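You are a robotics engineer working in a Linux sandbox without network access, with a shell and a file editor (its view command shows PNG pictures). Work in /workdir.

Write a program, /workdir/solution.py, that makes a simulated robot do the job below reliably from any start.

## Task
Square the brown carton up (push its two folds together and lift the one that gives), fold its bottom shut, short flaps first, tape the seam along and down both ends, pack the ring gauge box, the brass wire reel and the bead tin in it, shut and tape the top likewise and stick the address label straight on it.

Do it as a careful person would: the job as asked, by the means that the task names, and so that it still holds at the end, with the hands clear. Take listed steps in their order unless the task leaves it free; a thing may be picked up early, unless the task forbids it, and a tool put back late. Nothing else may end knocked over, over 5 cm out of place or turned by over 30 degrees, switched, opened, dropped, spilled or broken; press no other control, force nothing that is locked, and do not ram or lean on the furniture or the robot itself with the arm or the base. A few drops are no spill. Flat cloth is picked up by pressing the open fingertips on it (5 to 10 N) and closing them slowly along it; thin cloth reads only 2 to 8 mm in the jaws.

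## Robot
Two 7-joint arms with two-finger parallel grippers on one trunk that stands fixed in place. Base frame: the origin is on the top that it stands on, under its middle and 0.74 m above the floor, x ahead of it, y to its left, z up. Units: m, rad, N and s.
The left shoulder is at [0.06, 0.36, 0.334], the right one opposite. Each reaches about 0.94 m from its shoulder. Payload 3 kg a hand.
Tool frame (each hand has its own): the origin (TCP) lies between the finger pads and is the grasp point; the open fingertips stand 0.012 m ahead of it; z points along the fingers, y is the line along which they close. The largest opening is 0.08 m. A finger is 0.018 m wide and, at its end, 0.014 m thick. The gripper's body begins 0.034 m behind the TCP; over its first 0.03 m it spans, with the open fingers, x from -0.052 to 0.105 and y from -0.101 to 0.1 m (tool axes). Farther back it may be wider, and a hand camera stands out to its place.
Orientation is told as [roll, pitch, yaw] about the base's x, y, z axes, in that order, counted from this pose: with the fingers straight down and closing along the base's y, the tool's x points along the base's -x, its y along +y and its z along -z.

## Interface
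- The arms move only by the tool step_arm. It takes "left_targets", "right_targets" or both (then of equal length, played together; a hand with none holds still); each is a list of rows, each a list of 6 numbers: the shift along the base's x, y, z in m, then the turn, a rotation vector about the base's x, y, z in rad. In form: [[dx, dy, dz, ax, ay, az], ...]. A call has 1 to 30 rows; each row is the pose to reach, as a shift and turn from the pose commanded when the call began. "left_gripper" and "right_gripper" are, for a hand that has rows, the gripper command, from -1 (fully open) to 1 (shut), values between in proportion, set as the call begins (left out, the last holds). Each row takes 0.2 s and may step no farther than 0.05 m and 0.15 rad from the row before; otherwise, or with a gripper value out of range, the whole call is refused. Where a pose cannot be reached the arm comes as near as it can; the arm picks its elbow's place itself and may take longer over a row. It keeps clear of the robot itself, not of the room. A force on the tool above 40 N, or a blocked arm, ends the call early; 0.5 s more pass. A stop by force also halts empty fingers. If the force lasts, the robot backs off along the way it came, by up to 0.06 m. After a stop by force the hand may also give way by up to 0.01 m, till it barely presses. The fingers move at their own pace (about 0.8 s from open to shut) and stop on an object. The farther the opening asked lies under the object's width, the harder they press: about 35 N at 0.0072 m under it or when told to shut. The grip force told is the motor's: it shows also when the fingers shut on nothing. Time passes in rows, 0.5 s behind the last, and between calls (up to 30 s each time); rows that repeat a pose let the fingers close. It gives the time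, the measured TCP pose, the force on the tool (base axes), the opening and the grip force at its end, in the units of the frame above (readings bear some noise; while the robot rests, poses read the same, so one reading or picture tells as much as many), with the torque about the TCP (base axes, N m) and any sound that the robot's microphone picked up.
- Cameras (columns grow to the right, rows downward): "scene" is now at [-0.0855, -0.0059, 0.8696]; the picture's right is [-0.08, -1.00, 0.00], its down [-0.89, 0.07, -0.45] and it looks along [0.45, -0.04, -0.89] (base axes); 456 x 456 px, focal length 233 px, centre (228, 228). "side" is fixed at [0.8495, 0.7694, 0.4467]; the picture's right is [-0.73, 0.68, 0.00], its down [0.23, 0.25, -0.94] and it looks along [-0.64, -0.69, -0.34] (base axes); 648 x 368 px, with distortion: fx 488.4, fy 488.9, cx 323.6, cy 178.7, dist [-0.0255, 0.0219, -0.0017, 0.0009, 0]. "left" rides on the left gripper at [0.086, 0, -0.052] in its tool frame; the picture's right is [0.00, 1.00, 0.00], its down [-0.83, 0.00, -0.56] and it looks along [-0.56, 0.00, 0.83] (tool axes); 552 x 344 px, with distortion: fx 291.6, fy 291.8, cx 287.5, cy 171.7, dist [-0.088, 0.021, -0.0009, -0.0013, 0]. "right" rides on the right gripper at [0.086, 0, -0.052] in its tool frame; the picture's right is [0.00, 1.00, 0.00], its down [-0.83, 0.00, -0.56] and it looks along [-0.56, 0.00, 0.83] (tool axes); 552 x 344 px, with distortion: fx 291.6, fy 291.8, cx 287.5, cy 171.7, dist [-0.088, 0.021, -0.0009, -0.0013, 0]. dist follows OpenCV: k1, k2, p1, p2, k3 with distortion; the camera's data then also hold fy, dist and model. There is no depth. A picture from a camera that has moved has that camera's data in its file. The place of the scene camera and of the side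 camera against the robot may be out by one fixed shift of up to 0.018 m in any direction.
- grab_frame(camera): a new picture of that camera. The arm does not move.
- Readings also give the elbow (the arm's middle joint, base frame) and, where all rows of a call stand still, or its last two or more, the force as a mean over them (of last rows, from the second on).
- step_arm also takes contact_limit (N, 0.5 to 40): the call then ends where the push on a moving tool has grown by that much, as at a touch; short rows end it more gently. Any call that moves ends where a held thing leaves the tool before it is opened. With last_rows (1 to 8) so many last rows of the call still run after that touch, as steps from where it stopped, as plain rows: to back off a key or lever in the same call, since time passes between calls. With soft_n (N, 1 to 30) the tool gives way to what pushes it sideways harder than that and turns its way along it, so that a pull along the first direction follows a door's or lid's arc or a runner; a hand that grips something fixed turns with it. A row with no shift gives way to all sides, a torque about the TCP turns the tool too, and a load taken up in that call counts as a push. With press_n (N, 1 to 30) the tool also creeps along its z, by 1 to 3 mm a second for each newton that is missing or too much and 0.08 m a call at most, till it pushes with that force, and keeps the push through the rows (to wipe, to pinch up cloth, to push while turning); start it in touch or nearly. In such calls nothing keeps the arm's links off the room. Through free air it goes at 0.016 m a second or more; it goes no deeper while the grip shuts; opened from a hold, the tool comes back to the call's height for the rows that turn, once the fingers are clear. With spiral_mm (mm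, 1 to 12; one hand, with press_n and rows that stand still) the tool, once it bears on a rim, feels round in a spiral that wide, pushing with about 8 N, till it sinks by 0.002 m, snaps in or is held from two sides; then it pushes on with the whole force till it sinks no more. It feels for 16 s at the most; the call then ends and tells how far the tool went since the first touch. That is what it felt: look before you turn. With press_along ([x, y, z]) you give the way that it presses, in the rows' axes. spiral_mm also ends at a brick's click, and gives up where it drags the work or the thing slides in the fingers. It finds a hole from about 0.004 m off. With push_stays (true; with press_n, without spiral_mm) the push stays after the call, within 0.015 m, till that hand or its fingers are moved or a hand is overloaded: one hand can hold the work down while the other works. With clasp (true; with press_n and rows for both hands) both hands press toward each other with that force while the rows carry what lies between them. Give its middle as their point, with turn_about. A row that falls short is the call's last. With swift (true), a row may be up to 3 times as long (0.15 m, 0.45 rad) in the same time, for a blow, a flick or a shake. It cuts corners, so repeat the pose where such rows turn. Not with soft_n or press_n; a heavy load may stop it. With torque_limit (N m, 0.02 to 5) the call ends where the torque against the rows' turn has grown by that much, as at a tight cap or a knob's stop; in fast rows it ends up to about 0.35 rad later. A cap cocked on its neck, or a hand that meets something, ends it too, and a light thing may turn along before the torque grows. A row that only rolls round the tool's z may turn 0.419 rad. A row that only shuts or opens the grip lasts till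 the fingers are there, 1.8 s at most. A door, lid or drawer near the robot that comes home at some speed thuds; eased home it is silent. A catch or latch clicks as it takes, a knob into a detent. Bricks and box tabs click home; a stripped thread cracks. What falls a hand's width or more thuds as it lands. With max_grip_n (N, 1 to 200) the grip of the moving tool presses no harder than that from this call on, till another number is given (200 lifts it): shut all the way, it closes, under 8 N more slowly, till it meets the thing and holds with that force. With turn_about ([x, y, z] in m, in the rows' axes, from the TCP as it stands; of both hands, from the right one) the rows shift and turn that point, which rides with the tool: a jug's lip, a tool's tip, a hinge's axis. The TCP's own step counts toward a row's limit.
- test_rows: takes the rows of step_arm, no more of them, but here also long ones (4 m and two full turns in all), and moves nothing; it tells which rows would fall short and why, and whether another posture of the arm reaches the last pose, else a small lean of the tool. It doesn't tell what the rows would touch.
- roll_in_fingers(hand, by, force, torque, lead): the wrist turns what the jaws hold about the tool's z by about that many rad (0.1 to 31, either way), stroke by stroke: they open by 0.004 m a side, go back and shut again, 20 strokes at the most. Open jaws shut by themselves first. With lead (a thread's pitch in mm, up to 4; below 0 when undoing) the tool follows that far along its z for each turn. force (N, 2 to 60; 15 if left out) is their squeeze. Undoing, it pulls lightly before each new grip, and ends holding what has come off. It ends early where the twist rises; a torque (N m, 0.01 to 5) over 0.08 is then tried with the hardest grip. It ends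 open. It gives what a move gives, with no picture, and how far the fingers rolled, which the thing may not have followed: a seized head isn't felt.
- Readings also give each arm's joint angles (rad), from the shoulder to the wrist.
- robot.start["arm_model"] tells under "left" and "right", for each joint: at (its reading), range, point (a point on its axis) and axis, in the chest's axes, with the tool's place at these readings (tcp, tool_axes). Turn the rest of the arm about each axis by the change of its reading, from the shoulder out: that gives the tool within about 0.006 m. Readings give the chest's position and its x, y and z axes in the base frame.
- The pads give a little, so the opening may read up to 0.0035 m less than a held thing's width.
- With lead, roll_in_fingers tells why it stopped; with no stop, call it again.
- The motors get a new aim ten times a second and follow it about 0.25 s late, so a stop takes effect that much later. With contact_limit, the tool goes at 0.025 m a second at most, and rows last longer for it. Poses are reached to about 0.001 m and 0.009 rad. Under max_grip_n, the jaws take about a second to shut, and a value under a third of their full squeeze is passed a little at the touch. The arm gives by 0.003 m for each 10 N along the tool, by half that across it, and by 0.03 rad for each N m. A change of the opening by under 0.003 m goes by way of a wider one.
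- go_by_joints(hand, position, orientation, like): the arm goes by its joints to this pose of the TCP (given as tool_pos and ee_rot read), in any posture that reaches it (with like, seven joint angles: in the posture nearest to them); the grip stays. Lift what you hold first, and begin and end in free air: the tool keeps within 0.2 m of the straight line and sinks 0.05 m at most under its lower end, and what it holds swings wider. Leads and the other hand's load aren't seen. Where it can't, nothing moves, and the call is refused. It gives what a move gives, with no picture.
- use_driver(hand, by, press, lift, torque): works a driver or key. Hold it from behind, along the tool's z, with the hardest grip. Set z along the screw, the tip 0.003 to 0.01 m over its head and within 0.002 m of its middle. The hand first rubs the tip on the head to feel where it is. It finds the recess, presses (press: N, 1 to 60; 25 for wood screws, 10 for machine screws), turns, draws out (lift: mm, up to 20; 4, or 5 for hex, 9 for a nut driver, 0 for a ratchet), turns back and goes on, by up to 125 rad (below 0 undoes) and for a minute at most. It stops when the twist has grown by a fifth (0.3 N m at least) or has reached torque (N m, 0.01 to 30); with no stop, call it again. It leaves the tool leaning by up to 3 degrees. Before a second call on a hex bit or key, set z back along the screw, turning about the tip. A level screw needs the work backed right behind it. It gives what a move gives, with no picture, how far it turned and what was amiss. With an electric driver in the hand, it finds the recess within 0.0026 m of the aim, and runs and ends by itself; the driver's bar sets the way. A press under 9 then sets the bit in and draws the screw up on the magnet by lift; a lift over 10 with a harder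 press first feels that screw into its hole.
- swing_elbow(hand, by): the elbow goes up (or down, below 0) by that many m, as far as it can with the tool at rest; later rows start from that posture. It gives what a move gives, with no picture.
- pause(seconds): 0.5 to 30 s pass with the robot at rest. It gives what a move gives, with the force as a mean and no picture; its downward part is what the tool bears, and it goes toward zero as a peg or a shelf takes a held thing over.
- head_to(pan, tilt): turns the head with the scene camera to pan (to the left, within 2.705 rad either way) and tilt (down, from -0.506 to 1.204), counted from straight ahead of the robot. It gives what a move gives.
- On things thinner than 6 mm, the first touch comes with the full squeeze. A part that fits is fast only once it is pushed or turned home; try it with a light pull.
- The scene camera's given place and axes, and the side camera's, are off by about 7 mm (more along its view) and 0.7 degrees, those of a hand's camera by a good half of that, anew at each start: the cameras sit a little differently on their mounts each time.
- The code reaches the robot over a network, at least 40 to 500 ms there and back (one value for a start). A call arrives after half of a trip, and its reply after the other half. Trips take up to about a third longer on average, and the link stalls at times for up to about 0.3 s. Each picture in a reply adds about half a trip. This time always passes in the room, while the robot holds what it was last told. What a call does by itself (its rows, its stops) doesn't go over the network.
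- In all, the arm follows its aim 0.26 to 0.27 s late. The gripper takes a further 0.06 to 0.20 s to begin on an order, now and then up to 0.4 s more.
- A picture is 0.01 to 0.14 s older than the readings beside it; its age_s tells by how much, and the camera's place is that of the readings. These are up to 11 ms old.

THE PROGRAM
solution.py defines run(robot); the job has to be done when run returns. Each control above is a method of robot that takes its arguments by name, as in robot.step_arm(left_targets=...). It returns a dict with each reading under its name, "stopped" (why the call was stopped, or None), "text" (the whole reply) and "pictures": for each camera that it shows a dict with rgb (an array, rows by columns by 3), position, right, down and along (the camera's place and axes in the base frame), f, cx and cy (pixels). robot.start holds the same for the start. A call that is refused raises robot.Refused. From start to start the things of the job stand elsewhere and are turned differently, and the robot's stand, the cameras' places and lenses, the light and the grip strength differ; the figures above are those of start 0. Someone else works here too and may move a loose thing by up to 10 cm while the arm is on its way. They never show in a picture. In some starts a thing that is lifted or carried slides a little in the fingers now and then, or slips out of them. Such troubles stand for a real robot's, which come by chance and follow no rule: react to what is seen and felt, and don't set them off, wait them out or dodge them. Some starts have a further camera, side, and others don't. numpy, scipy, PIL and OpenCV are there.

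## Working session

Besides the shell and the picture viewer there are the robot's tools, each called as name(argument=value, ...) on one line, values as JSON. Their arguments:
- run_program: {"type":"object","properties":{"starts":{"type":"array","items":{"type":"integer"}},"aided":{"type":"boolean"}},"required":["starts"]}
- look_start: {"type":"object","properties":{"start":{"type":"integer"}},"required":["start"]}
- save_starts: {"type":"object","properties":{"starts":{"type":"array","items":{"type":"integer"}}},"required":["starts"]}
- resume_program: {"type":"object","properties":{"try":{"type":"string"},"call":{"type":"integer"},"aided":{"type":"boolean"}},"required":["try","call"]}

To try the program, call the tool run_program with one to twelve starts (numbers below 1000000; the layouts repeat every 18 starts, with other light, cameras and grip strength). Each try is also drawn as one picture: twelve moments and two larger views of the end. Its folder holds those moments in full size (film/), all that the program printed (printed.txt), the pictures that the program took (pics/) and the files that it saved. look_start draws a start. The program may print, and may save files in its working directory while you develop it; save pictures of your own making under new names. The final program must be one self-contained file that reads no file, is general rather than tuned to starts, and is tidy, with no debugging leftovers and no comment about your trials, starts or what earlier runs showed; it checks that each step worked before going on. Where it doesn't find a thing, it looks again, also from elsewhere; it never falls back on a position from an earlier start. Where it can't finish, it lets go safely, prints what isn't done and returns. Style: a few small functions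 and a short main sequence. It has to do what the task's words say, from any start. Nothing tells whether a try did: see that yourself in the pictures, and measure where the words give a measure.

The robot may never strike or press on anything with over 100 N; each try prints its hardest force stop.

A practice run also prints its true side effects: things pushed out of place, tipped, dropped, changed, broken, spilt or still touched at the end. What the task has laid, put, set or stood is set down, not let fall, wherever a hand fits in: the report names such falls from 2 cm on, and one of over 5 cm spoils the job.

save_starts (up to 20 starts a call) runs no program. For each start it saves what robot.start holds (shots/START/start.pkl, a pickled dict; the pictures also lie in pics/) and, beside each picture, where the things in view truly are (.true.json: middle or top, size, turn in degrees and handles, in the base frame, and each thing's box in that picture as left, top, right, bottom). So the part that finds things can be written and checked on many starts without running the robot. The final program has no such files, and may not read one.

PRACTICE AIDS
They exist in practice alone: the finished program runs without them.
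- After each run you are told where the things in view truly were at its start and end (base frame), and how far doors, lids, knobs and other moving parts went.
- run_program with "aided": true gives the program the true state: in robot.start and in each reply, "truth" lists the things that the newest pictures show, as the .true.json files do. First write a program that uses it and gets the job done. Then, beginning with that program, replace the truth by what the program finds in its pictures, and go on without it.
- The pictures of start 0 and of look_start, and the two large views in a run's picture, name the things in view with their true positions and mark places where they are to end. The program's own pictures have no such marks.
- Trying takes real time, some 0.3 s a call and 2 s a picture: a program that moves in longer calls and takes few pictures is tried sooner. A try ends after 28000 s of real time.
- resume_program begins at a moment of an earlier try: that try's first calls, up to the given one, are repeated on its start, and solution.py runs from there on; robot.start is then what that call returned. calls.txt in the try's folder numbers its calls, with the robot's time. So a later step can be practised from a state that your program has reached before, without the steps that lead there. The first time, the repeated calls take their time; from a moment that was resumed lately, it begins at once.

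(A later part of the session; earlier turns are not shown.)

View /workdir/runs/002_start0/film.png

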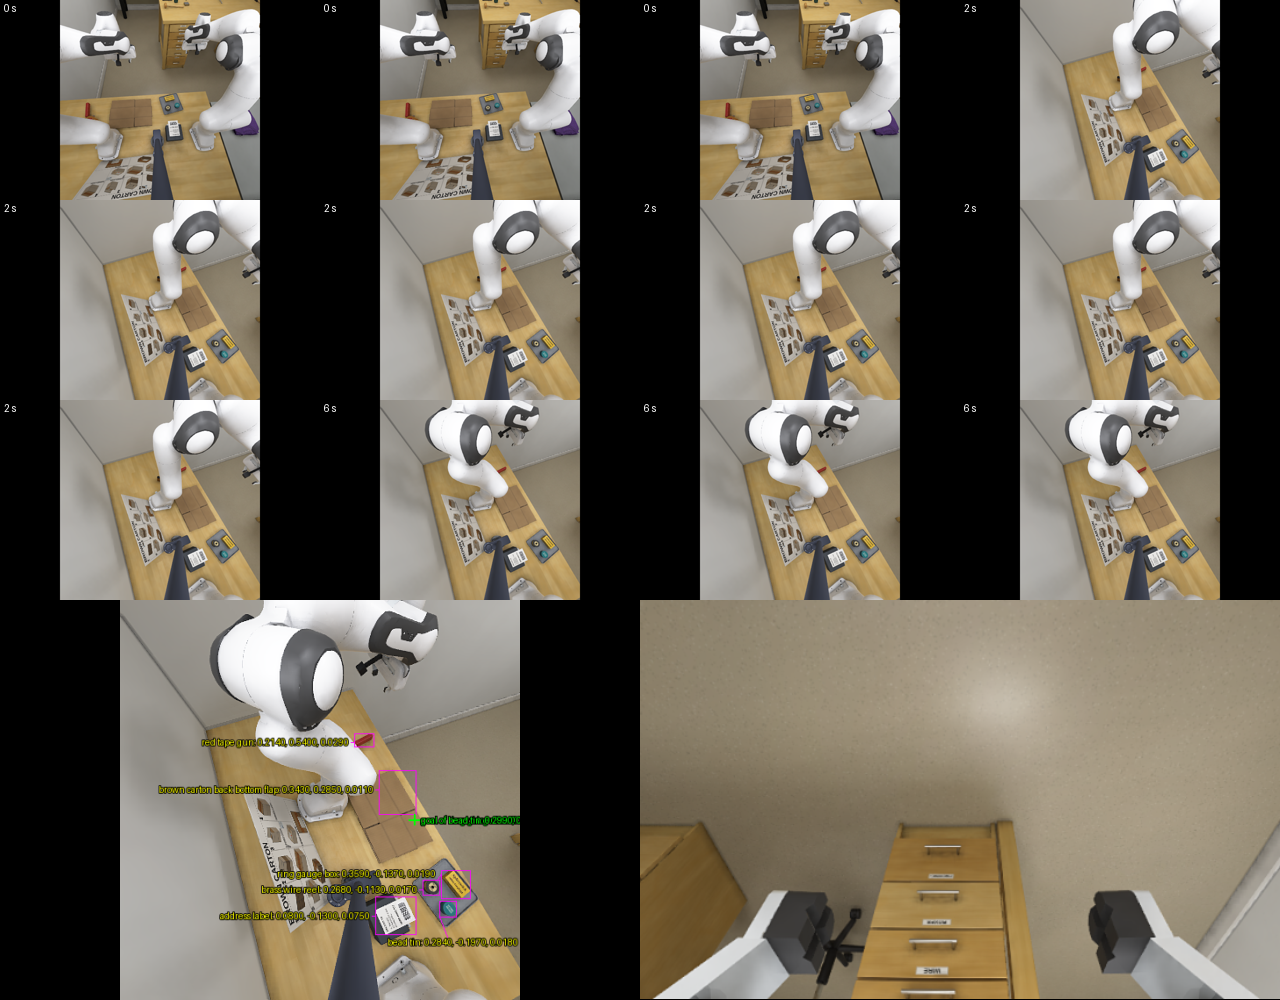

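```bash
mkdir -p /workdir/dev && cd /workdir && cat > dev/lib.py <<'E'
import numpy as np, cv2, json
from scipy.spatial.transform import Rotation as Rot
np.set_printoptions(precision=4, suppress=True, linewidth=200)
DOWN = np.diag([-1.0, 1.0, -1.0])
X, Y, Z = np.eye(3)
def V(*a): return np.array(a, float)
def unit(v):
    v = np.asarray(v, float); return v / np.linalg.norm(v)
def rot(axis, deg): return Rot.from_rotvec(unit(axis) * np.radians(deg)).as_matrix()
def rotvec(R): return Rot.from_matrix(R).as_rotvec()
def frame(z, x=None, y=None):
    z = unit(z)
    if x is not None:
        x = unit(np.asarray(x, float) - z * np.dot(x, z)); y = np.cross(z, x)
    else:
        y = unit(np.asarray(y, float) - z * np.dot(y, z)); x = np.cross(y, z)
    return np.column_stack([x, y, z])
class Bot:
    def __init__(s, robot):
        s.r = robot; s.last = robot.start; s.cmd = {}; s.n = 0
        for h in ('left', 'right'): s.sync(h)
    def pose(s, h):
        return np.array(s.last[h + '_tool_pos'], float), Rot.from_euler('xyz', s.last[h + '_ee_rot']).as_matrix() @ DOWN
    def sync(s, h): s.cmd[h] = s.pose(h)
    def force(s, h): return np.array(s.last[h + '_contact_force'])
    def call(s, name, **k):
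        r = getattr(s.r, name)(**k); s.n += 1
        if 'left_tool_pos' in r: s.last = r
        return r
    def show(s, h, tag=''):
        L = s.last
        print(f"[{s.n}] {tag} t={L['time']} {h} p={L[h+'_tool_pos']} r={L[h+'_ee_rot']} F={L[h+'_contact_force']} T={L[h+'_torque']} o={L[h+'_opening']} g={L[h+'_grasp_force']} q={L[h+'_joint angles']}", L['stopped'] or '', s.extra(L))
    def extra(s, L):
        return [l for l in L['text'].split('\n') if not l.startswith(('left_', 'right_', 'time', 'chest', 'head pan', 'left joints allow', 'right joints allow'))] or ''
    def path(s, paths, grip=None, step=0.04, turn=0.12, tag='', quiet=False, **k):
        """paths: {hand: [(p,R),...]} equal number of waypoints"""
        hs = list(paths); rows = {h: [] for h in hs}
        cur = {h: s.cmd[h] for h in hs}
        for i in range(len(paths[hs[0]])):
            nxt = {h: tuple(c if a is None else np.asarray(a, float) for a, c in zip(paths[h][i], cur[h])) for h in hs}
            n = max(1, int(np.ceil(max(max(np.linalg.norm(nxt[h][0] - cur[h][0]) / step, np.linalg.norm(rotvec(nxt[h][1] @ cur[h][1].T)) / turn) for h in hs) - 1e-6)))
            for h in hs:
                w = rotvec(nxt[h][1] @ cur[h][1].T)
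                rows[h] += [(cur[h][0] + (nxt[h][0] - cur[h][0]) * j / n, Rot.from_rotvec(w * j / n).as_matrix() @ cur[h][1]) for j in range(1, n + 1)]
            cur = nxt
        N = len(rows[hs[0]]); i = 0
        while i < N:
            j = min(N, i + 30)
            for h in hs:
                for m in range(i, j):
                    if np.linalg.norm(rotvec(rows[h][m][1] @ s.cmd[h][1].T)) > 2.9: j = m; break
            a = dict(k)
            for h in hs:
                p0, R0 = s.cmd[h]
                a[h + '_targets'] = [[*map(float, p - p0), *map(float, rotvec(R @ R0.T))] for p, R in rows[h][i:j]]
                if grip and h in grip: a[h + '_gripper'] = float(np.clip(1 - grip[h] / 0.04, -1, 1))
            r = s.call('step_arm', **a)
            bad = bool(r['stopped'])
            for h in hs:
                s.cmd[h] = rows[h][j - 1]
                if bad or 'press_n' in k or 'soft_n' in k or np.linalg.norm(s.pose(h)[0] - s.cmd[h][0]) > 0.012: s.sync(h)
            if bad: break
            i = j
        if not quiet or bad:
            for h in hs: s.show(h, tag)
        return not bad
    def go(s, h, p=None, R=None, grip=None, **k):
        return s.path({h: [(p, R)]}, None if grip is None else {h: grip}, **k)
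    def by(s, h, d, **k): return s.go(h, s.cmd[h][0] + np.asarray(d, float), **k)
    def joints(s, h, p, R, like=None, tag=''):
        k = {} if like is None else {'like': [float(v) for v in like]}
        s.call('go_by_joints', hand=h, position=[float(v) for v in p], orientation=[float(v) for v in Rot.from_matrix(R @ DOWN).as_euler('xyz')], **k)
        s.sync(h); s.show(h, 'joints ' + tag)
    def pic(s, cam, name=None):
        r = s.call('grab_frame', camera=cam); p = r['pictures'][cam]
        if name:
            cv2.imwrite(name + '.png', p['rgb'][:, :, ::-1])
            json.dump({k: (v.tolist() if hasattr(v, 'tolist') else v) for k, v in p.items() if k != 'rgb'}, open(name + '.json', 'w'))
        s.truth = {t['name']: t for t in r.get('truth', [])}
        return p
CAM_P = V(0.086, 0, -0.052); CAM_R = np.column_stack([V(0, 1, 0), V(-0.827, 0, -0.562), V(-0.562, 0, 0.827)])
def view(target, along, dist, down):
    """tool pose whose camera looks at target along 'along', picture's down near 'down'"""
    Rc = frame(along, y=down); R = Rc @ CAM_R.T
    U, _, Vt = np.linalg.svd(R); R = U @ Vt
    return np.asarray(target) - unit(along) * dist - R @ CAM_P, R
E
cat > solution.py <<'E'
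import sys; sys.path.insert(0,'/workdir/dev')
from lib import *
def run(robot):
    b=Bot(robot)
    g=V(0.214,0.54,0.03)
    b.go('left',V(0.4,0.62,0.3))
    for i,(t,al,d,dn) in enumerate([(V(0.25,0.56,0.03),V(0,0,-1),0.30,V(1,0,0)),
                                 (V(0.2,0.56,0.03),V(-0.3,-0.3,-1),0.25,V(0,-1,0)),
                                 (V(0.13,0.56,0.03),V(-0.1,-0.3,-1),0.2,V(0,-1,0)),
                                 (V(0.13,0.54,0.03),V(0,-1,-0.6),0.22,V(0,0,1)),
                                 (V(0.25,0.54,0.03),V(0,-1,-0.6),0.25,V(0,0,1)),
                                 ]):
        p,R=view(t,al,d,dn); print(p,R)
        try:
            b.joints('left',p,R)
        except robot.Refused as e: print('refused',e); continue
        b.pic('left',f'g{i}')
    b.go('right',V(0.4,-0.2,0.3))
    for i,(t,al,d,dn) in enumerate([(V(0.08,-0.13,0.07),V(-0.3,0,-1),0.25,V(1,0,0)),
                                 (V(0.1,-0.13,0.06),V(-1,0,-0.8),0.2,V(1,0,0)),
                                 (V(0.1,-0.13,0.06),V(-1,0,-0.2),0.22,V(0,0,1)),
                                 ]):
        p,R=view(t,al,d,dn); print(p,R)
        try:
            b.joints('right',p,R)
        except robot.Refused as e: print('refused',e); continue
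        b.pic('right',f'f{i}')
E
```

```text
(no output)
```

run_program(starts=[0], aided=true)

```text
start 0: the program ran to its end; ended at 32 s after 18 calls; force stops 1, the hardest at 40 N; side effects: kit tin is still touched; picture: runs/003_start0/film.png
truly, at the start (base frame, m): ring gauge box middle [0.359, -0.137, 0.019], turned -79.0 degrees; brown carton inside top [0.299, 0.135, 0.079], turned 90.0 degrees; brass wire reel middle [0.268, -0.113, 0.017], turned -79.0 degrees; bead tin middle [0.284, -0.197, 0.018], turned -79.0 degrees; address label middle [0.08, -0.13, 0.075], turned 90.0 degrees; brown carton back bottom flap middle [0.343, 0.285, 0.011], turned to 0.0 degrees (shut 90.0, open 0.0); brown carton front bottom flap middle [0.343, 0.135, 0.002], turned to 0.0 degrees (shut 90.0, open 0.0); brown carton left bottom flap middle [0.339, 0.105, 0.008], turned to 0.0 degrees (shut 90.0, open 0.0); brown carton right bottom flap middle [0.339, 0.315, 0.004], turned to -0.0 degrees (shut 90.0, open 0.0); brown carton back wall middle [0.254, 0.285, 0.011], turned to 178.0 degrees (shut 90.0, open 0.0); brown carton left wall middle [0.254, 0.105, 0.008], turned to 2.0 degrees (shut 90.0, open 0.0); brown carton right wall middle [0.254, 0.315, 0.004], turned to 2.0 degrees (shut 90.0, open 0.0)
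truly, at the end (base frame, m): ring gauge box middle [0.359, -0.137, 0.019], turned -79.0 degrees; brown carton inside top [0.299, 0.135, 0.079], turned 90.0 degrees; brass wire reel middle [0.266, -0.113, 0.017], turned -79.0 degrees; bead tin middle [0.282, -0.198, 0.018], turned -79.0 degrees; address label middle [0.08, -0.13, 0.075], turned 90.0 degrees; label feeder middle [0.054, -0.13, 0.038], turned 90.0 degrees; picking tray middle [0.315, -0.146, 0.006], turned -79.0 degrees; red tape gun middle [0.214, 0.54, 0.029], turned -170.0 degrees; brown carton left top flap middle [0.169, 0.105, 0.008], turned to 0.0 degrees (shut 90.0, open 0.0); brown carton left wall middle [0.254, 0.105, 0.008], turned to 2.0 degrees (shut 90.0, open 0.0); brown carton front top flap middle [0.165, 0.135, 0.002], turned to 0.0 degrees (shut 90.0, open 0.0); brown carton left bottom flap middle [0.339, 0.105, 0.008], turned to 0.0 degrees (shut 90.0, open 0.0); brown carton front bottom flap middle [0.343, 0.135, 0.002], turned to 0.0 degrees (shut 90.0, open 0.0); brown carton right wall middle [0.254, 0.315, 0.004], turned to 2.0 degrees (shut 90.0, open 0.0); brown carton right top flap middle [0.169, 0.315, 0.004], turned to -0.0 degrees (shut 90.0, open 0.0); brown carton right bottom flap middle [0.339, 0.315, 0.004], turned to -0.0 degrees (shut 90.0, open 0.0)
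truly, parts that move: brown carton back bottom flap turns from 90 (shut) to 0 (open) degrees: 0 at the start, 0 to 0 on the way, 0 at the end; brown carton front bottom flap turns from 90 (shut) to 0 (open) degrees: 0 at the start, 0 to 0 on the way, 0 at the end; brown carton left bottom flap turns from 90 (shut) to 0 (open) degrees: 0 at the start, 0 to 0 on the way, 0 at the end; brown carton right bottom flap turns from 90 (shut) to 0 (open) degrees: -0 at the start, -0 to -0 on the way, -0 at the end; brown carton back wall turns from 90 (shut) to 0 (open) degrees: 178 at the start, 178 to 178 on the way, 178 at the end; brown carton left wall turns from 90 (shut) to 0 (open) degrees: 2 at the start, 2 to 2 on the way, 2 at the end; brown carton right wall turns from 90 (shut) to 0 (open) degrees: 2 at the start, 2 to 2 on the way, 2 at the end; brown carton right top flap turns from 90 (shut) to 0 (open) degrees: -0 at the start, -0 to -0 on the way, -0 at the end
 -0.2873 -0.9101]]
[4] joints  t=7.2 left p=[0.2473, 0.5635, 0.1868] r=[-0.307, 0.309, -1.665] F=[-0.8, -0.6, 0.1] T=[0.05, -0.03, -0.03] o=0.08 g=0.0 q=[0.099, -0.764, -0.813, 2.99, -1.079, 1.176, -1.47]  
[0.1416 0.5509 0.1455] [[ 0.03    0.995  -0.0949]
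 [ 0.9533 -0.      0.302 ]
 [ 0.3005 -0.0995 -0.9486]]
[6] joints  t=13.2 left p=[0.1414, 0.5517, 0.1453] r=[-0.107, 0.305, -1.603] F=[-0.1, 0.8, 0.7] T=[0.03, 0.0, 0.03] o=0.08 g=0.1 q=[-0.958, -0.236, 0.389, 2.995, 2.45, -0.354, 1.628]  
[0.13   0.6288 0.1321] [[ 0.      1.     -0.    ]
 [ 0.9075 -0.     -0.42  ]
 [-0.42   -0.     -0.9075]]
[8] joints  t=20.1 left p=[0.13, 0.6286, 0.1326] r=[0.004, -0.433, -1.574] F=[-0.4, -0.8, 0.5] T=[0.0, -0.02, -0.01] o=0.08 g=0.0 q=[-0.178, -0.482, -1.316, 2.801, -0.452, 0.986, -2.581]  
[0.25   0.6545 0.1476] [[ 0.      1.     -0.    ]
 [ 0.9075 -0.     -0.42  ]
 [-0.42   -0.     -0.9075]]
[10] joints  t=23.1 left p=[0.25, 0.6547, 0.1472] r=[0.0, -0.428, -1.567] F=[-0.7, -0.5, -0.4] T=[-0.04, 0.01, 0.02] o=0.08 g=0.0 q=[-0.393, -0.044, -0.689, 2.618, 0.211, 0.948, -2.801]  
[12]  t=25.9 right p=[0.3999, -0.2007, 0.3013] r=[-0.002, -0.004, -0.002] F=[-0.4, 0.0, 0.4] T=[0.02, 0.01, -0.02] o=0.0802 g=0.2 q=[0.239, -0.51, 0.194, 2.655, 0.11, 0.99, 0.351]  
[ 0.1657 -0.13    0.2099] [[-0.6307  0.     -0.776 ]
 [ 0.      1.      0.    ]
 [ 0.776   0.     -0.6307]]
[13] joints  t=27.4 right p=[0.1656, -0.1298, 0.2101] r=[0.004, 0.881, 0.002] F=[0.3, -0.1, 0.2] T=[-0.02, -0.05, -0.02] o=0.0802 g=0.1 q=[0.613, -0.281, 0.126, 2.773, 0.576, 1.424, 0.398]  
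[ 0.211  -0.13    0.0952] [[-0.0778  0.     -0.997 ]
 [ 0.      1.      0.    ]
 [ 0.997   0.     -0.0778]]
[15] joints  t=30.1 right p=[0.2112, -0.1298, 0.0953] r=[-0.046, 1.494, -0.045] F=[0.2, 0.0, 0.1] T=[0.0, 0.01, 0.0] o=0.0802 g=0.0 q=[0.524, 0.585, 0.033, 2.321, 0.55, 1.686, 0.141]  
[ 0.2179 -0.13    0.1263] [[ 0.7134  0.     -0.7008]
 [ 0.     -1.      0.    ]
 [-0.7008  0.     -0.7134]]
[17] joints  t=31.9 right p=[0.1825, -0.1661, 0.0793] r=[1.561, 1.321, 1.658] F=[0.1, 0.8, 1.3] T=[-0.08, -0.2, 0.03] o=0.0802 g=0.0 q=[0.337, 0.656, 0.195, 2.372, 0.394, 1.637, -0.093] stopped (right hand): the force on the tool passed its limit at 40 N (the readings are from after the stop); the commanded pose is now the measured one ['stops so far: 1, the hardest at 40 N', 'stopped (right hand): the force on the tool passed its limit at 40 N (the readings are from after the stop); the commanded pose is now the measured one']
```

```bash
cd /workdir; cat > dev/mont.py <<'E'
import sys,cv2,numpy as np,glob,os
# mont.py cols scale files...
cols=int(sys.argv[1]); sc=float(sys.argv[2]); fs=sys.argv[3:]
ims=[cv2.resize(cv2.imread(f),None,fx=sc,fy=sc,interpolation=cv2.INTER_CUBIC if sc>1 else cv2.INTER_AREA) for f in fs]
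H=max(i.shape[0] for i in ims);W=max(i.shape[1] for i in ims)
o=np.zeros((H*((len(ims)+cols-1)//cols),W*cols,3),np.uint8)
for k,i in enumerate(ims):
    cv2.putText(i,os.path.basename(fs[k])[:-4],(3,14),0,0.5,(0,255,0),1)
    o[k//cols*H:k//cols*H+i.shape[0],k%cols*W:k%cols*W+i.shape[1]]=i
cv2.imwrite('/tmp/m.png',o)
E
cd runs/003_start0; python3 ../../dev/mont.py 2 1.6 g0.png g1.png g2.png g3.png g4.png f0.png
```

```text
(no output)
```

View /tmp/m.png

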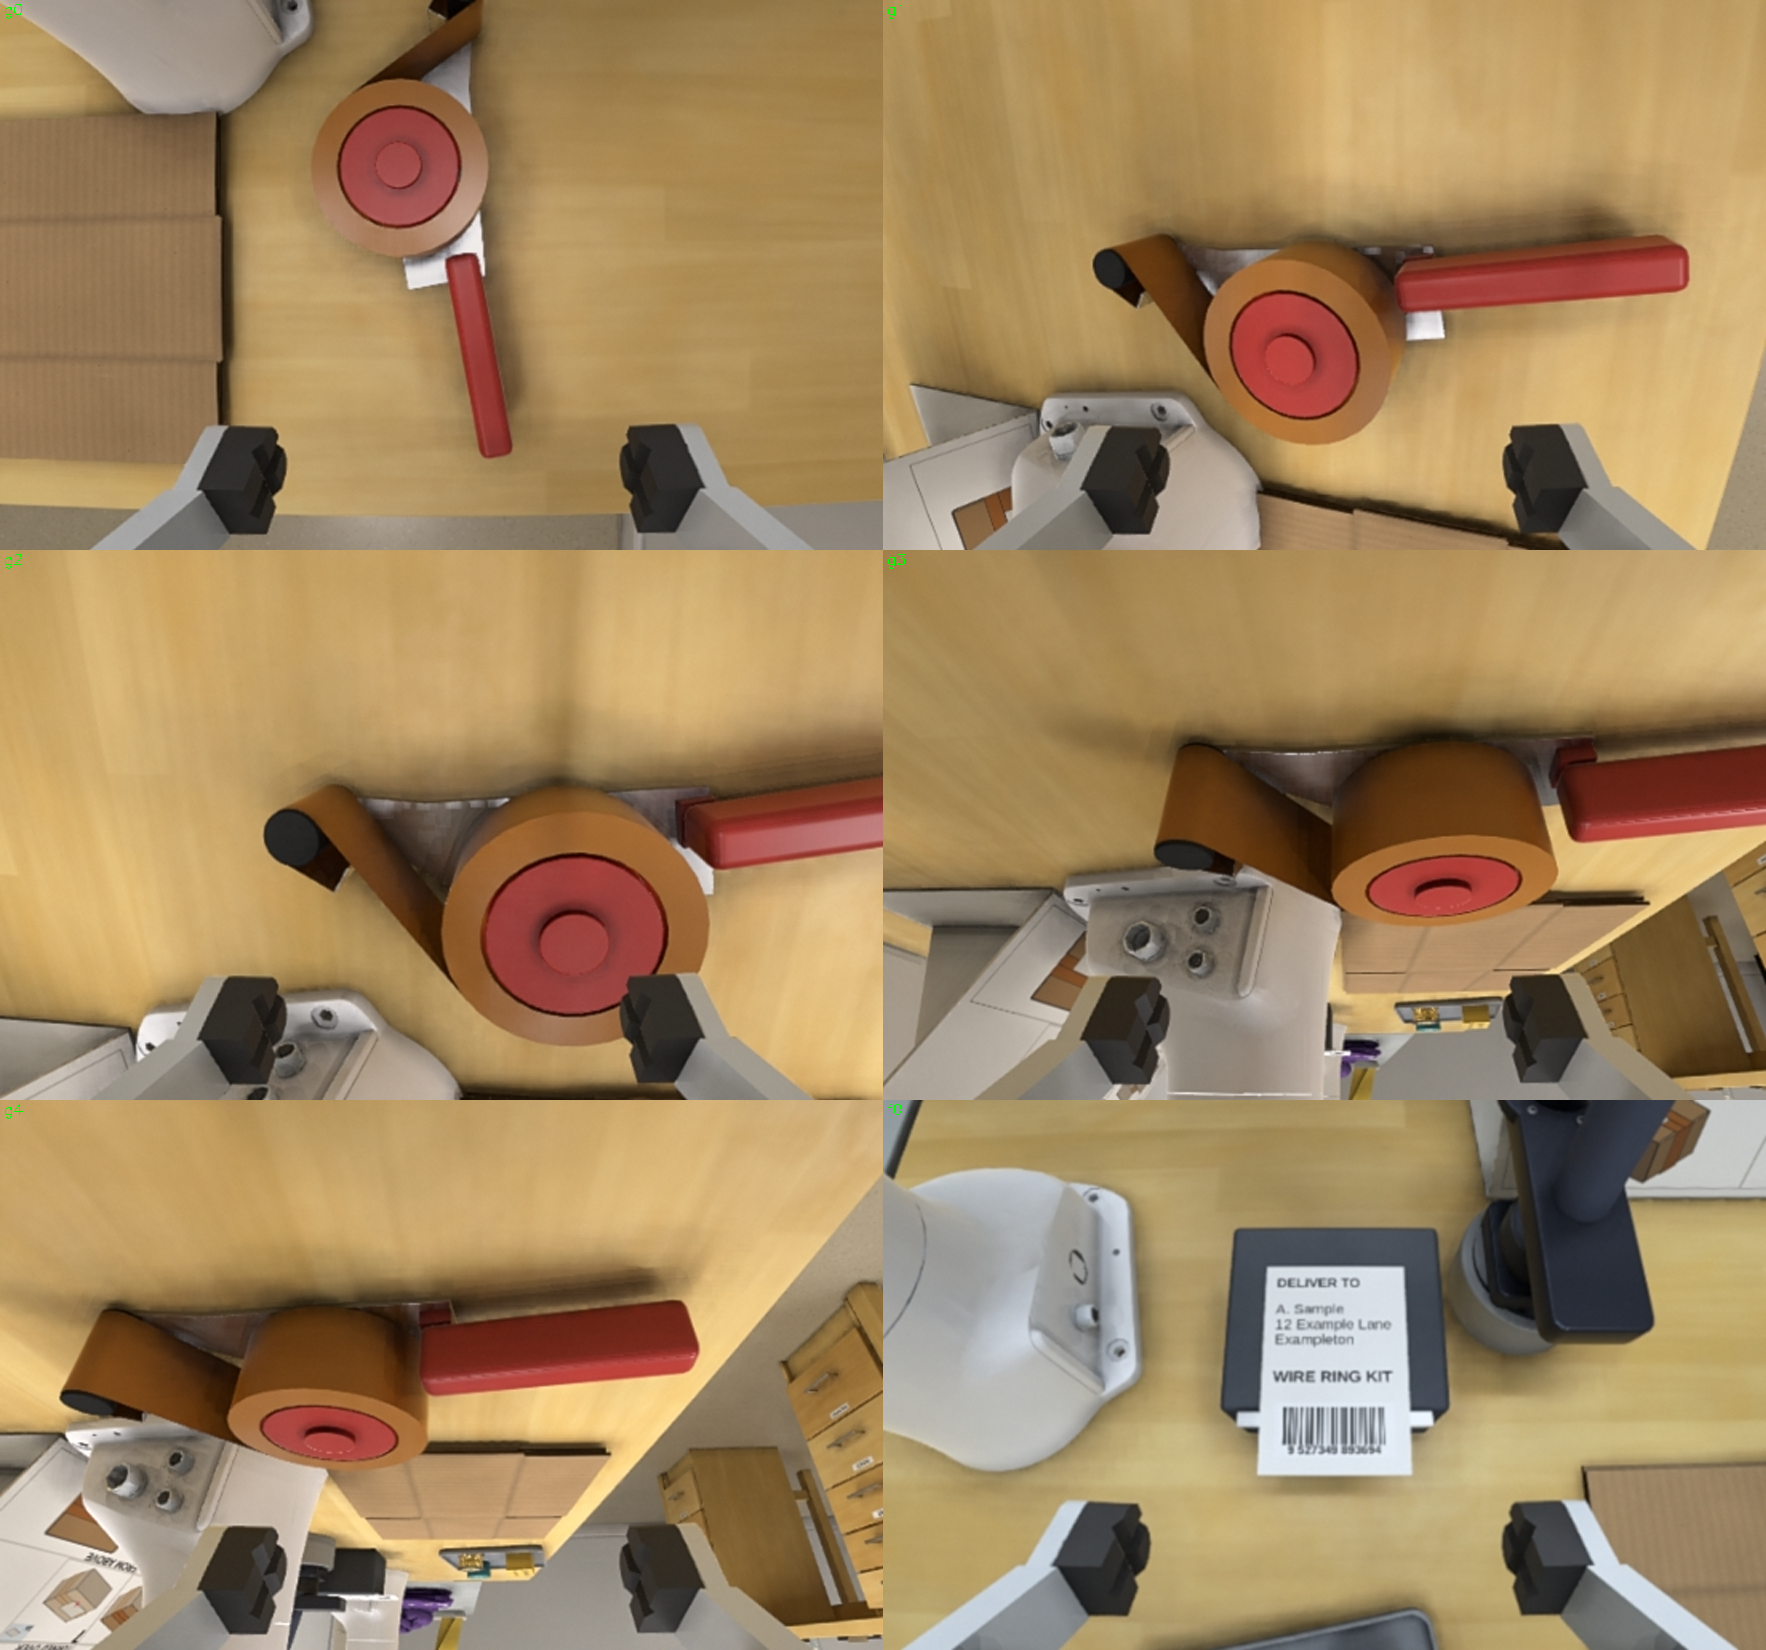

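```bash
cd /workdir; cat >> dev/lib.py <<'E'
def carton_state(b, cams=('scene',), name=None):
    T = {}
    for c in cams:
        b.pic(c, name and f'{name}_{c}'); T.update(b.truth)
    s = ' '.join(f"{n[13:].replace(' flap','').replace('bottom','b').replace('top','t').replace(' ','_')}={t['now']:.0f}" for n, t in sorted(T.items()) if 'now' in t)
    c = T.get('brown carton'); i = T.get('brown carton inside')
    print('   CARTON', name, s, c and (c['centre'], c['yaw'], c['tilt']), i and (i['top'], i['yaw']))
    return T
E
cat > solution.py <<'E'
import sys; sys.path.insert(0,'/workdir/dev')
from lib import *
def run(robot):
    b=Bot(robot)
    b.go('right',V(0.4,-0.1,0.3),quiet=True)
    b.go('left',V(0.45,0.4,0.3),quiet=True)
    for i,t in enumerate([V(-0.17,0.13,0.17),V(-0.17,0.25,0.17)]):
        p,R=view(t,V(-1,0.1+0.3*i,-0.6),0.27,V(0,0,-1))
        try:
            b.joints('right',p,R); b.pic('right',f'leaf{i}')
        except robot.Refused as e: print('refused',e)
    # push
    RL=frame(V(0,-0.5,-0.866),x=V(0,1,0)); RR=frame(V(0,0.5,-0.866),x=V(0,-1,0))
    RL=frame(V(0,-0.5,-0.866),x=V(0,-1,0)); RR=frame(V(0,0.5,-0.866),x=V(0,1,0))
    b.joints('right',V(0.254,0.0,0.2),RR)
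    b.joints('left',V(0.254,0.42,0.2),RL)
    b.path({'left':[(V(0.254,0.42,0.03),None)],'right':[(V(0.254,0.0,0.03),None)]},grip={'left':0.05,'right':0.05})
    for h in('left','right'):
        b.by(h,V(0,0,-0.03),contact_limit=3)
        b.by(h,V(0,0,0.001))
    carton_state(b,('side','left','right'),'a')
    b.go('right',V(0.254,0.015,b.cmd['right'][0][2]))
    for i in range(8):
        b.by('left',V(0,-0.005,0),step=0.003)
        if i%2: carton_state(b,('side',),f'b{i}')
E
```

```text
(no output)
```

run_program(starts=[0], aided=true)

```text
start 0: the program crashed; ended at 12 s after 8 calls; force stops 0; side effects: none; picture: runs/004_start0/film.png
truly, at the start (base frame, m): ring gauge box middle [0.359, -0.137, 0.019], turned -79.0 degrees; brown carton inside top [0.299, 0.135, 0.079], turned 90.0 degrees; brass wire reel middle [0.268, -0.113, 0.017], turned -79.0 degrees; bead tin middle [0.284, -0.197, 0.018], turned -79.0 degrees; address label middle [0.08, -0.13, 0.075], turned 90.0 degrees; brown carton back bottom flap middle [0.343, 0.285, 0.011], turned to 0.0 degrees (shut 90.0, open 0.0); brown carton front bottom flap middle [0.343, 0.135, 0.002], turned to 0.0 degrees (shut 90.0, open 0.0); brown carton left bottom flap middle [0.339, 0.105, 0.008], turned to 0.0 degrees (shut 90.0, open 0.0); brown carton right bottom flap middle [0.339, 0.315, 0.004], turned to -0.0 degrees (shut 90.0, open 0.0); brown carton back wall middle [0.254, 0.285, 0.011], turned to 178.0 degrees (shut 90.0, open 0.0); brown carton left wall middle [0.254, 0.105, 0.008], turned to 2.0 degrees (shut 90.0, open 0.0); brown carton right wall middle [0.254, 0.315, 0.004], turned to 2.0 degrees (shut 90.0, open 0.0)
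truly, at the end (base frame, m): brown carton middle [0.254, 0.135, 0.002], turned 90.0 degrees; ring gauge box middle [0.359, -0.137, 0.019], turned -79.0 degrees; brown carton inside top [0.299, 0.135, 0.079], turned 90.0 degrees; brass wire reel middle [0.268, -0.113, 0.017], turned -79.0 degrees; bead tin middle [0.284, -0.197, 0.018], turned -79.0 degrees; address label middle [0.08, -0.13, 0.075], turned 90.0 degrees; brown carton left wall middle [0.254, 0.105, 0.008], turned to 2.0 degrees (shut 90.0, open 0.0); brown carton left bottom flap middle [0.339, 0.105, 0.008], turned to 0.0 degrees (shut 90.0, open 0.0); brown carton left top flap middle [0.169, 0.105, 0.008], turned to 0.0 degrees (shut 90.0, open 0.0); picking tray middle [0.315, -0.146, 0.006], turned -79.0 degrees; brown carton front bottom flap middle [0.343, 0.135, 0.002], turned to 0.0 degrees (shut 90.0, open 0.0); brown carton front top flap middle [0.165, 0.135, 0.002], turned to 0.0 degrees (shut 90.0, open 0.0); label feeder middle [0.054, -0.13, 0.038], turned 90.0 degrees; brown carton right bottom flap middle [0.339, 0.315, 0.004], turned to -0.0 degrees (shut 90.0, open 0.0); brown carton back bottom flap middle [0.343, 0.285, 0.011], turned to 0.0 degrees (shut 90.0, open 0.0); brown carton back wall middle [0.254, 0.285, 0.011], turned to 178.0 degrees (shut 90.0, open 0.0)
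truly, parts that move: brown carton back bottom flap turns from 90 (shut) to 0 (open) degrees: 0 at the start, 0 to 0 on the way, 0 at the end; brown carton front bottom flap turns from 90 (shut) to 0 (open) degrees: 0 at the start, 0 to 0 on the way, 0 at the end; brown carton left bottom flap turns from 90 (shut) to 0 (open) degrees: 0 at the start, 0 to 0 on the way, 0 at the end; brown carton right bottom flap turns from 90 (shut) to 0 (open) degrees: -0 at the start, -0 to -0 on the way, -0 at the end; brown carton back wall turns from 90 (shut) to 0 (open) degrees: 178 at the start, 178 to 178 on the way, 178 at the end; brown carton left wall turns from 90 (shut) to 0 (open) degrees: 2 at the start, 2 to 2 on the way, 2 at the end; brown carton right wall turns from 90 (shut) to 0 (open) degrees: 2 at the start, 2 to 2 on the way, 2 at the end; brown carton left top flap turns from 90 (shut) to 0 (open) degrees: 0 at the start, 0 to 0 on the way, 0 at the end
[3] joints  t=7.2 right p=[0.0036, 0.1124, 0.2259] r=[3.098, 1.516, 2.997] F=[0.3, 0.8, 0.4] T=[0.0, 0.04, 0.01] o=0.0802 g=0.2 q=[0.731, 0.419, 0.508, 2.311, 1.267, 1.566, 0.492]  
[5] joints  t=8.8 right p=[-0.006, 0.1843, 0.2202] r=[-3.105, 1.48, 2.802] F=[0.0, 0.8, -0.4] T=[0.02, 0.01, 0.01] o=0.0802 g=0.1 q=[0.593, 0.553, 0.744, 2.267, 1.508, 1.297, 0.445]  
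[7] joints  t=11.4 right p=[0.2544, 0.0002, 0.2006] r=[0.0, 0.522, -1.571] F=[-1.3, -1.1, -0.2] T=[-0.01, -0.02, -0.05] o=0.0802 g=0.0 q=[0.38, -0.337, 0.792, 2.8, 1.428, 0.421, 1.473]  
Traceback (most recent call last):
  File "solution.py", line 16, in run
    b.joints('left',V(0.254,0.42,0.2),RL)
    ~~~~~~~~^^^^^^^^^^^^^^^^^^^^^^^^^^^^^
  File "/workdir/dev/lib.py", line 72, in joints
    s.call('go_by_joints', hand=h, position=[float(v) for v in p], orientation=[float(v) for v in Rot.from_matrix(R @ DOWN).as_euler('xyz')], **k)
    ~~~~~~^^^^^^^^^^^^^^^^^^^^^^^^^^^^^^^^^^^^^^^^^^^^^^^^^^^^^^^^^^^^^^^^^^^^^^^^^^^^^^^^^^^^^^^^^^^^^^^^^^^^^^^^^^^^^^^^^^^^^^^^^^^^^^^^^^^^^^^^
  File "/workdir/dev/lib.py", line 27, in call
    r = getattr(s.r, name)(**k); s.n += 1
Refused: it found no way there; nothing moved
```

```bash
cd /workdir/runs/004_start0; python3 ../../dev/mont.py 1 2.2 leaf0.png leaf1.png; python3 -c "import mujoco" ; python3 -c "import numba"; python3 -c "import matplotlib"; which gcc g++; python3 -c "import scipy,cv2,numpy;print(scipy.__version__,cv2.__version__,numpy.__version__)"
```

```text
1.16.1 4.12.0 2.3.5Traceback (most recent call last):
  File "<string>", line 1, in <module>
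    import numba
ModuleNotFoundError: No module named 'numba'
Traceback (most recent call last):
  File "<string>", line 1, in <module>
    import matplotlib
ModuleNotFoundError: No module named 'matplotlib'
which: no gcc in (/usr/local/sbin:/usr/local/bin:/usr/sbin:/usr/bin:/sbin:/bin)
which: no g++ in (/usr/local/sbin:/usr/local/bin:/usr/sbin:/usr/bin:/sbin:/bin)
```

View /tmp/m.png

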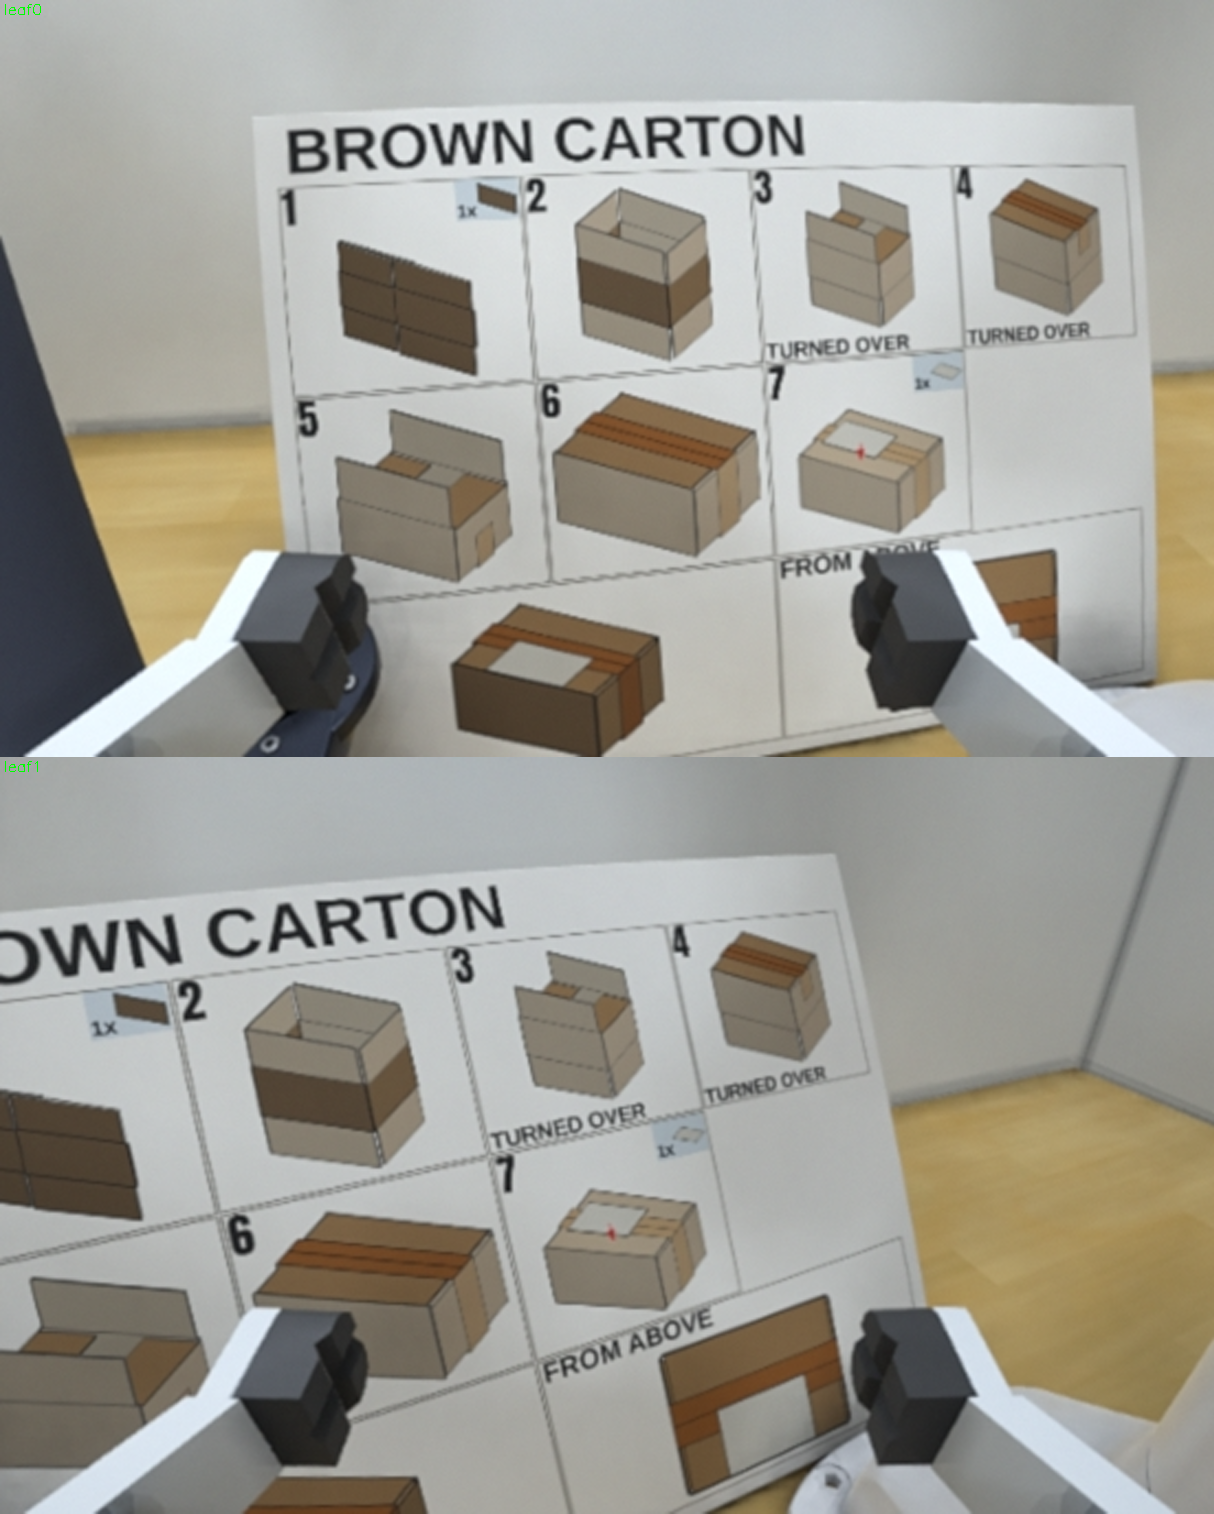

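```bash
cd /tmp; python3 -c "import mujoco; print(mujoco.__version__)"; python3 - <<'E'
import importlib.metadata as m
print(sorted((d.metadata['Name'],d.version) for d in m.distributions()))
E
```

```text
3.10.0
[('PyOpenGL', '3.1.10'), ('absl-py', '2.2.2'), ('etils', '1.12.0'), ('fsspec', '2024.12.0'), ('glfw', '2.10.0'), ('importlib_resources', '6.4.4'), ('mujoco', '3.10.0'), ('numpy', '2.3.5'), ('opencv-python-headless', '4.12.0.88'), ('pillow', '12.3.0'), ('scipy', '1.16.1'), ('typing_extensions', '4.15.0'), ('zipp', '3.21.0')]
```

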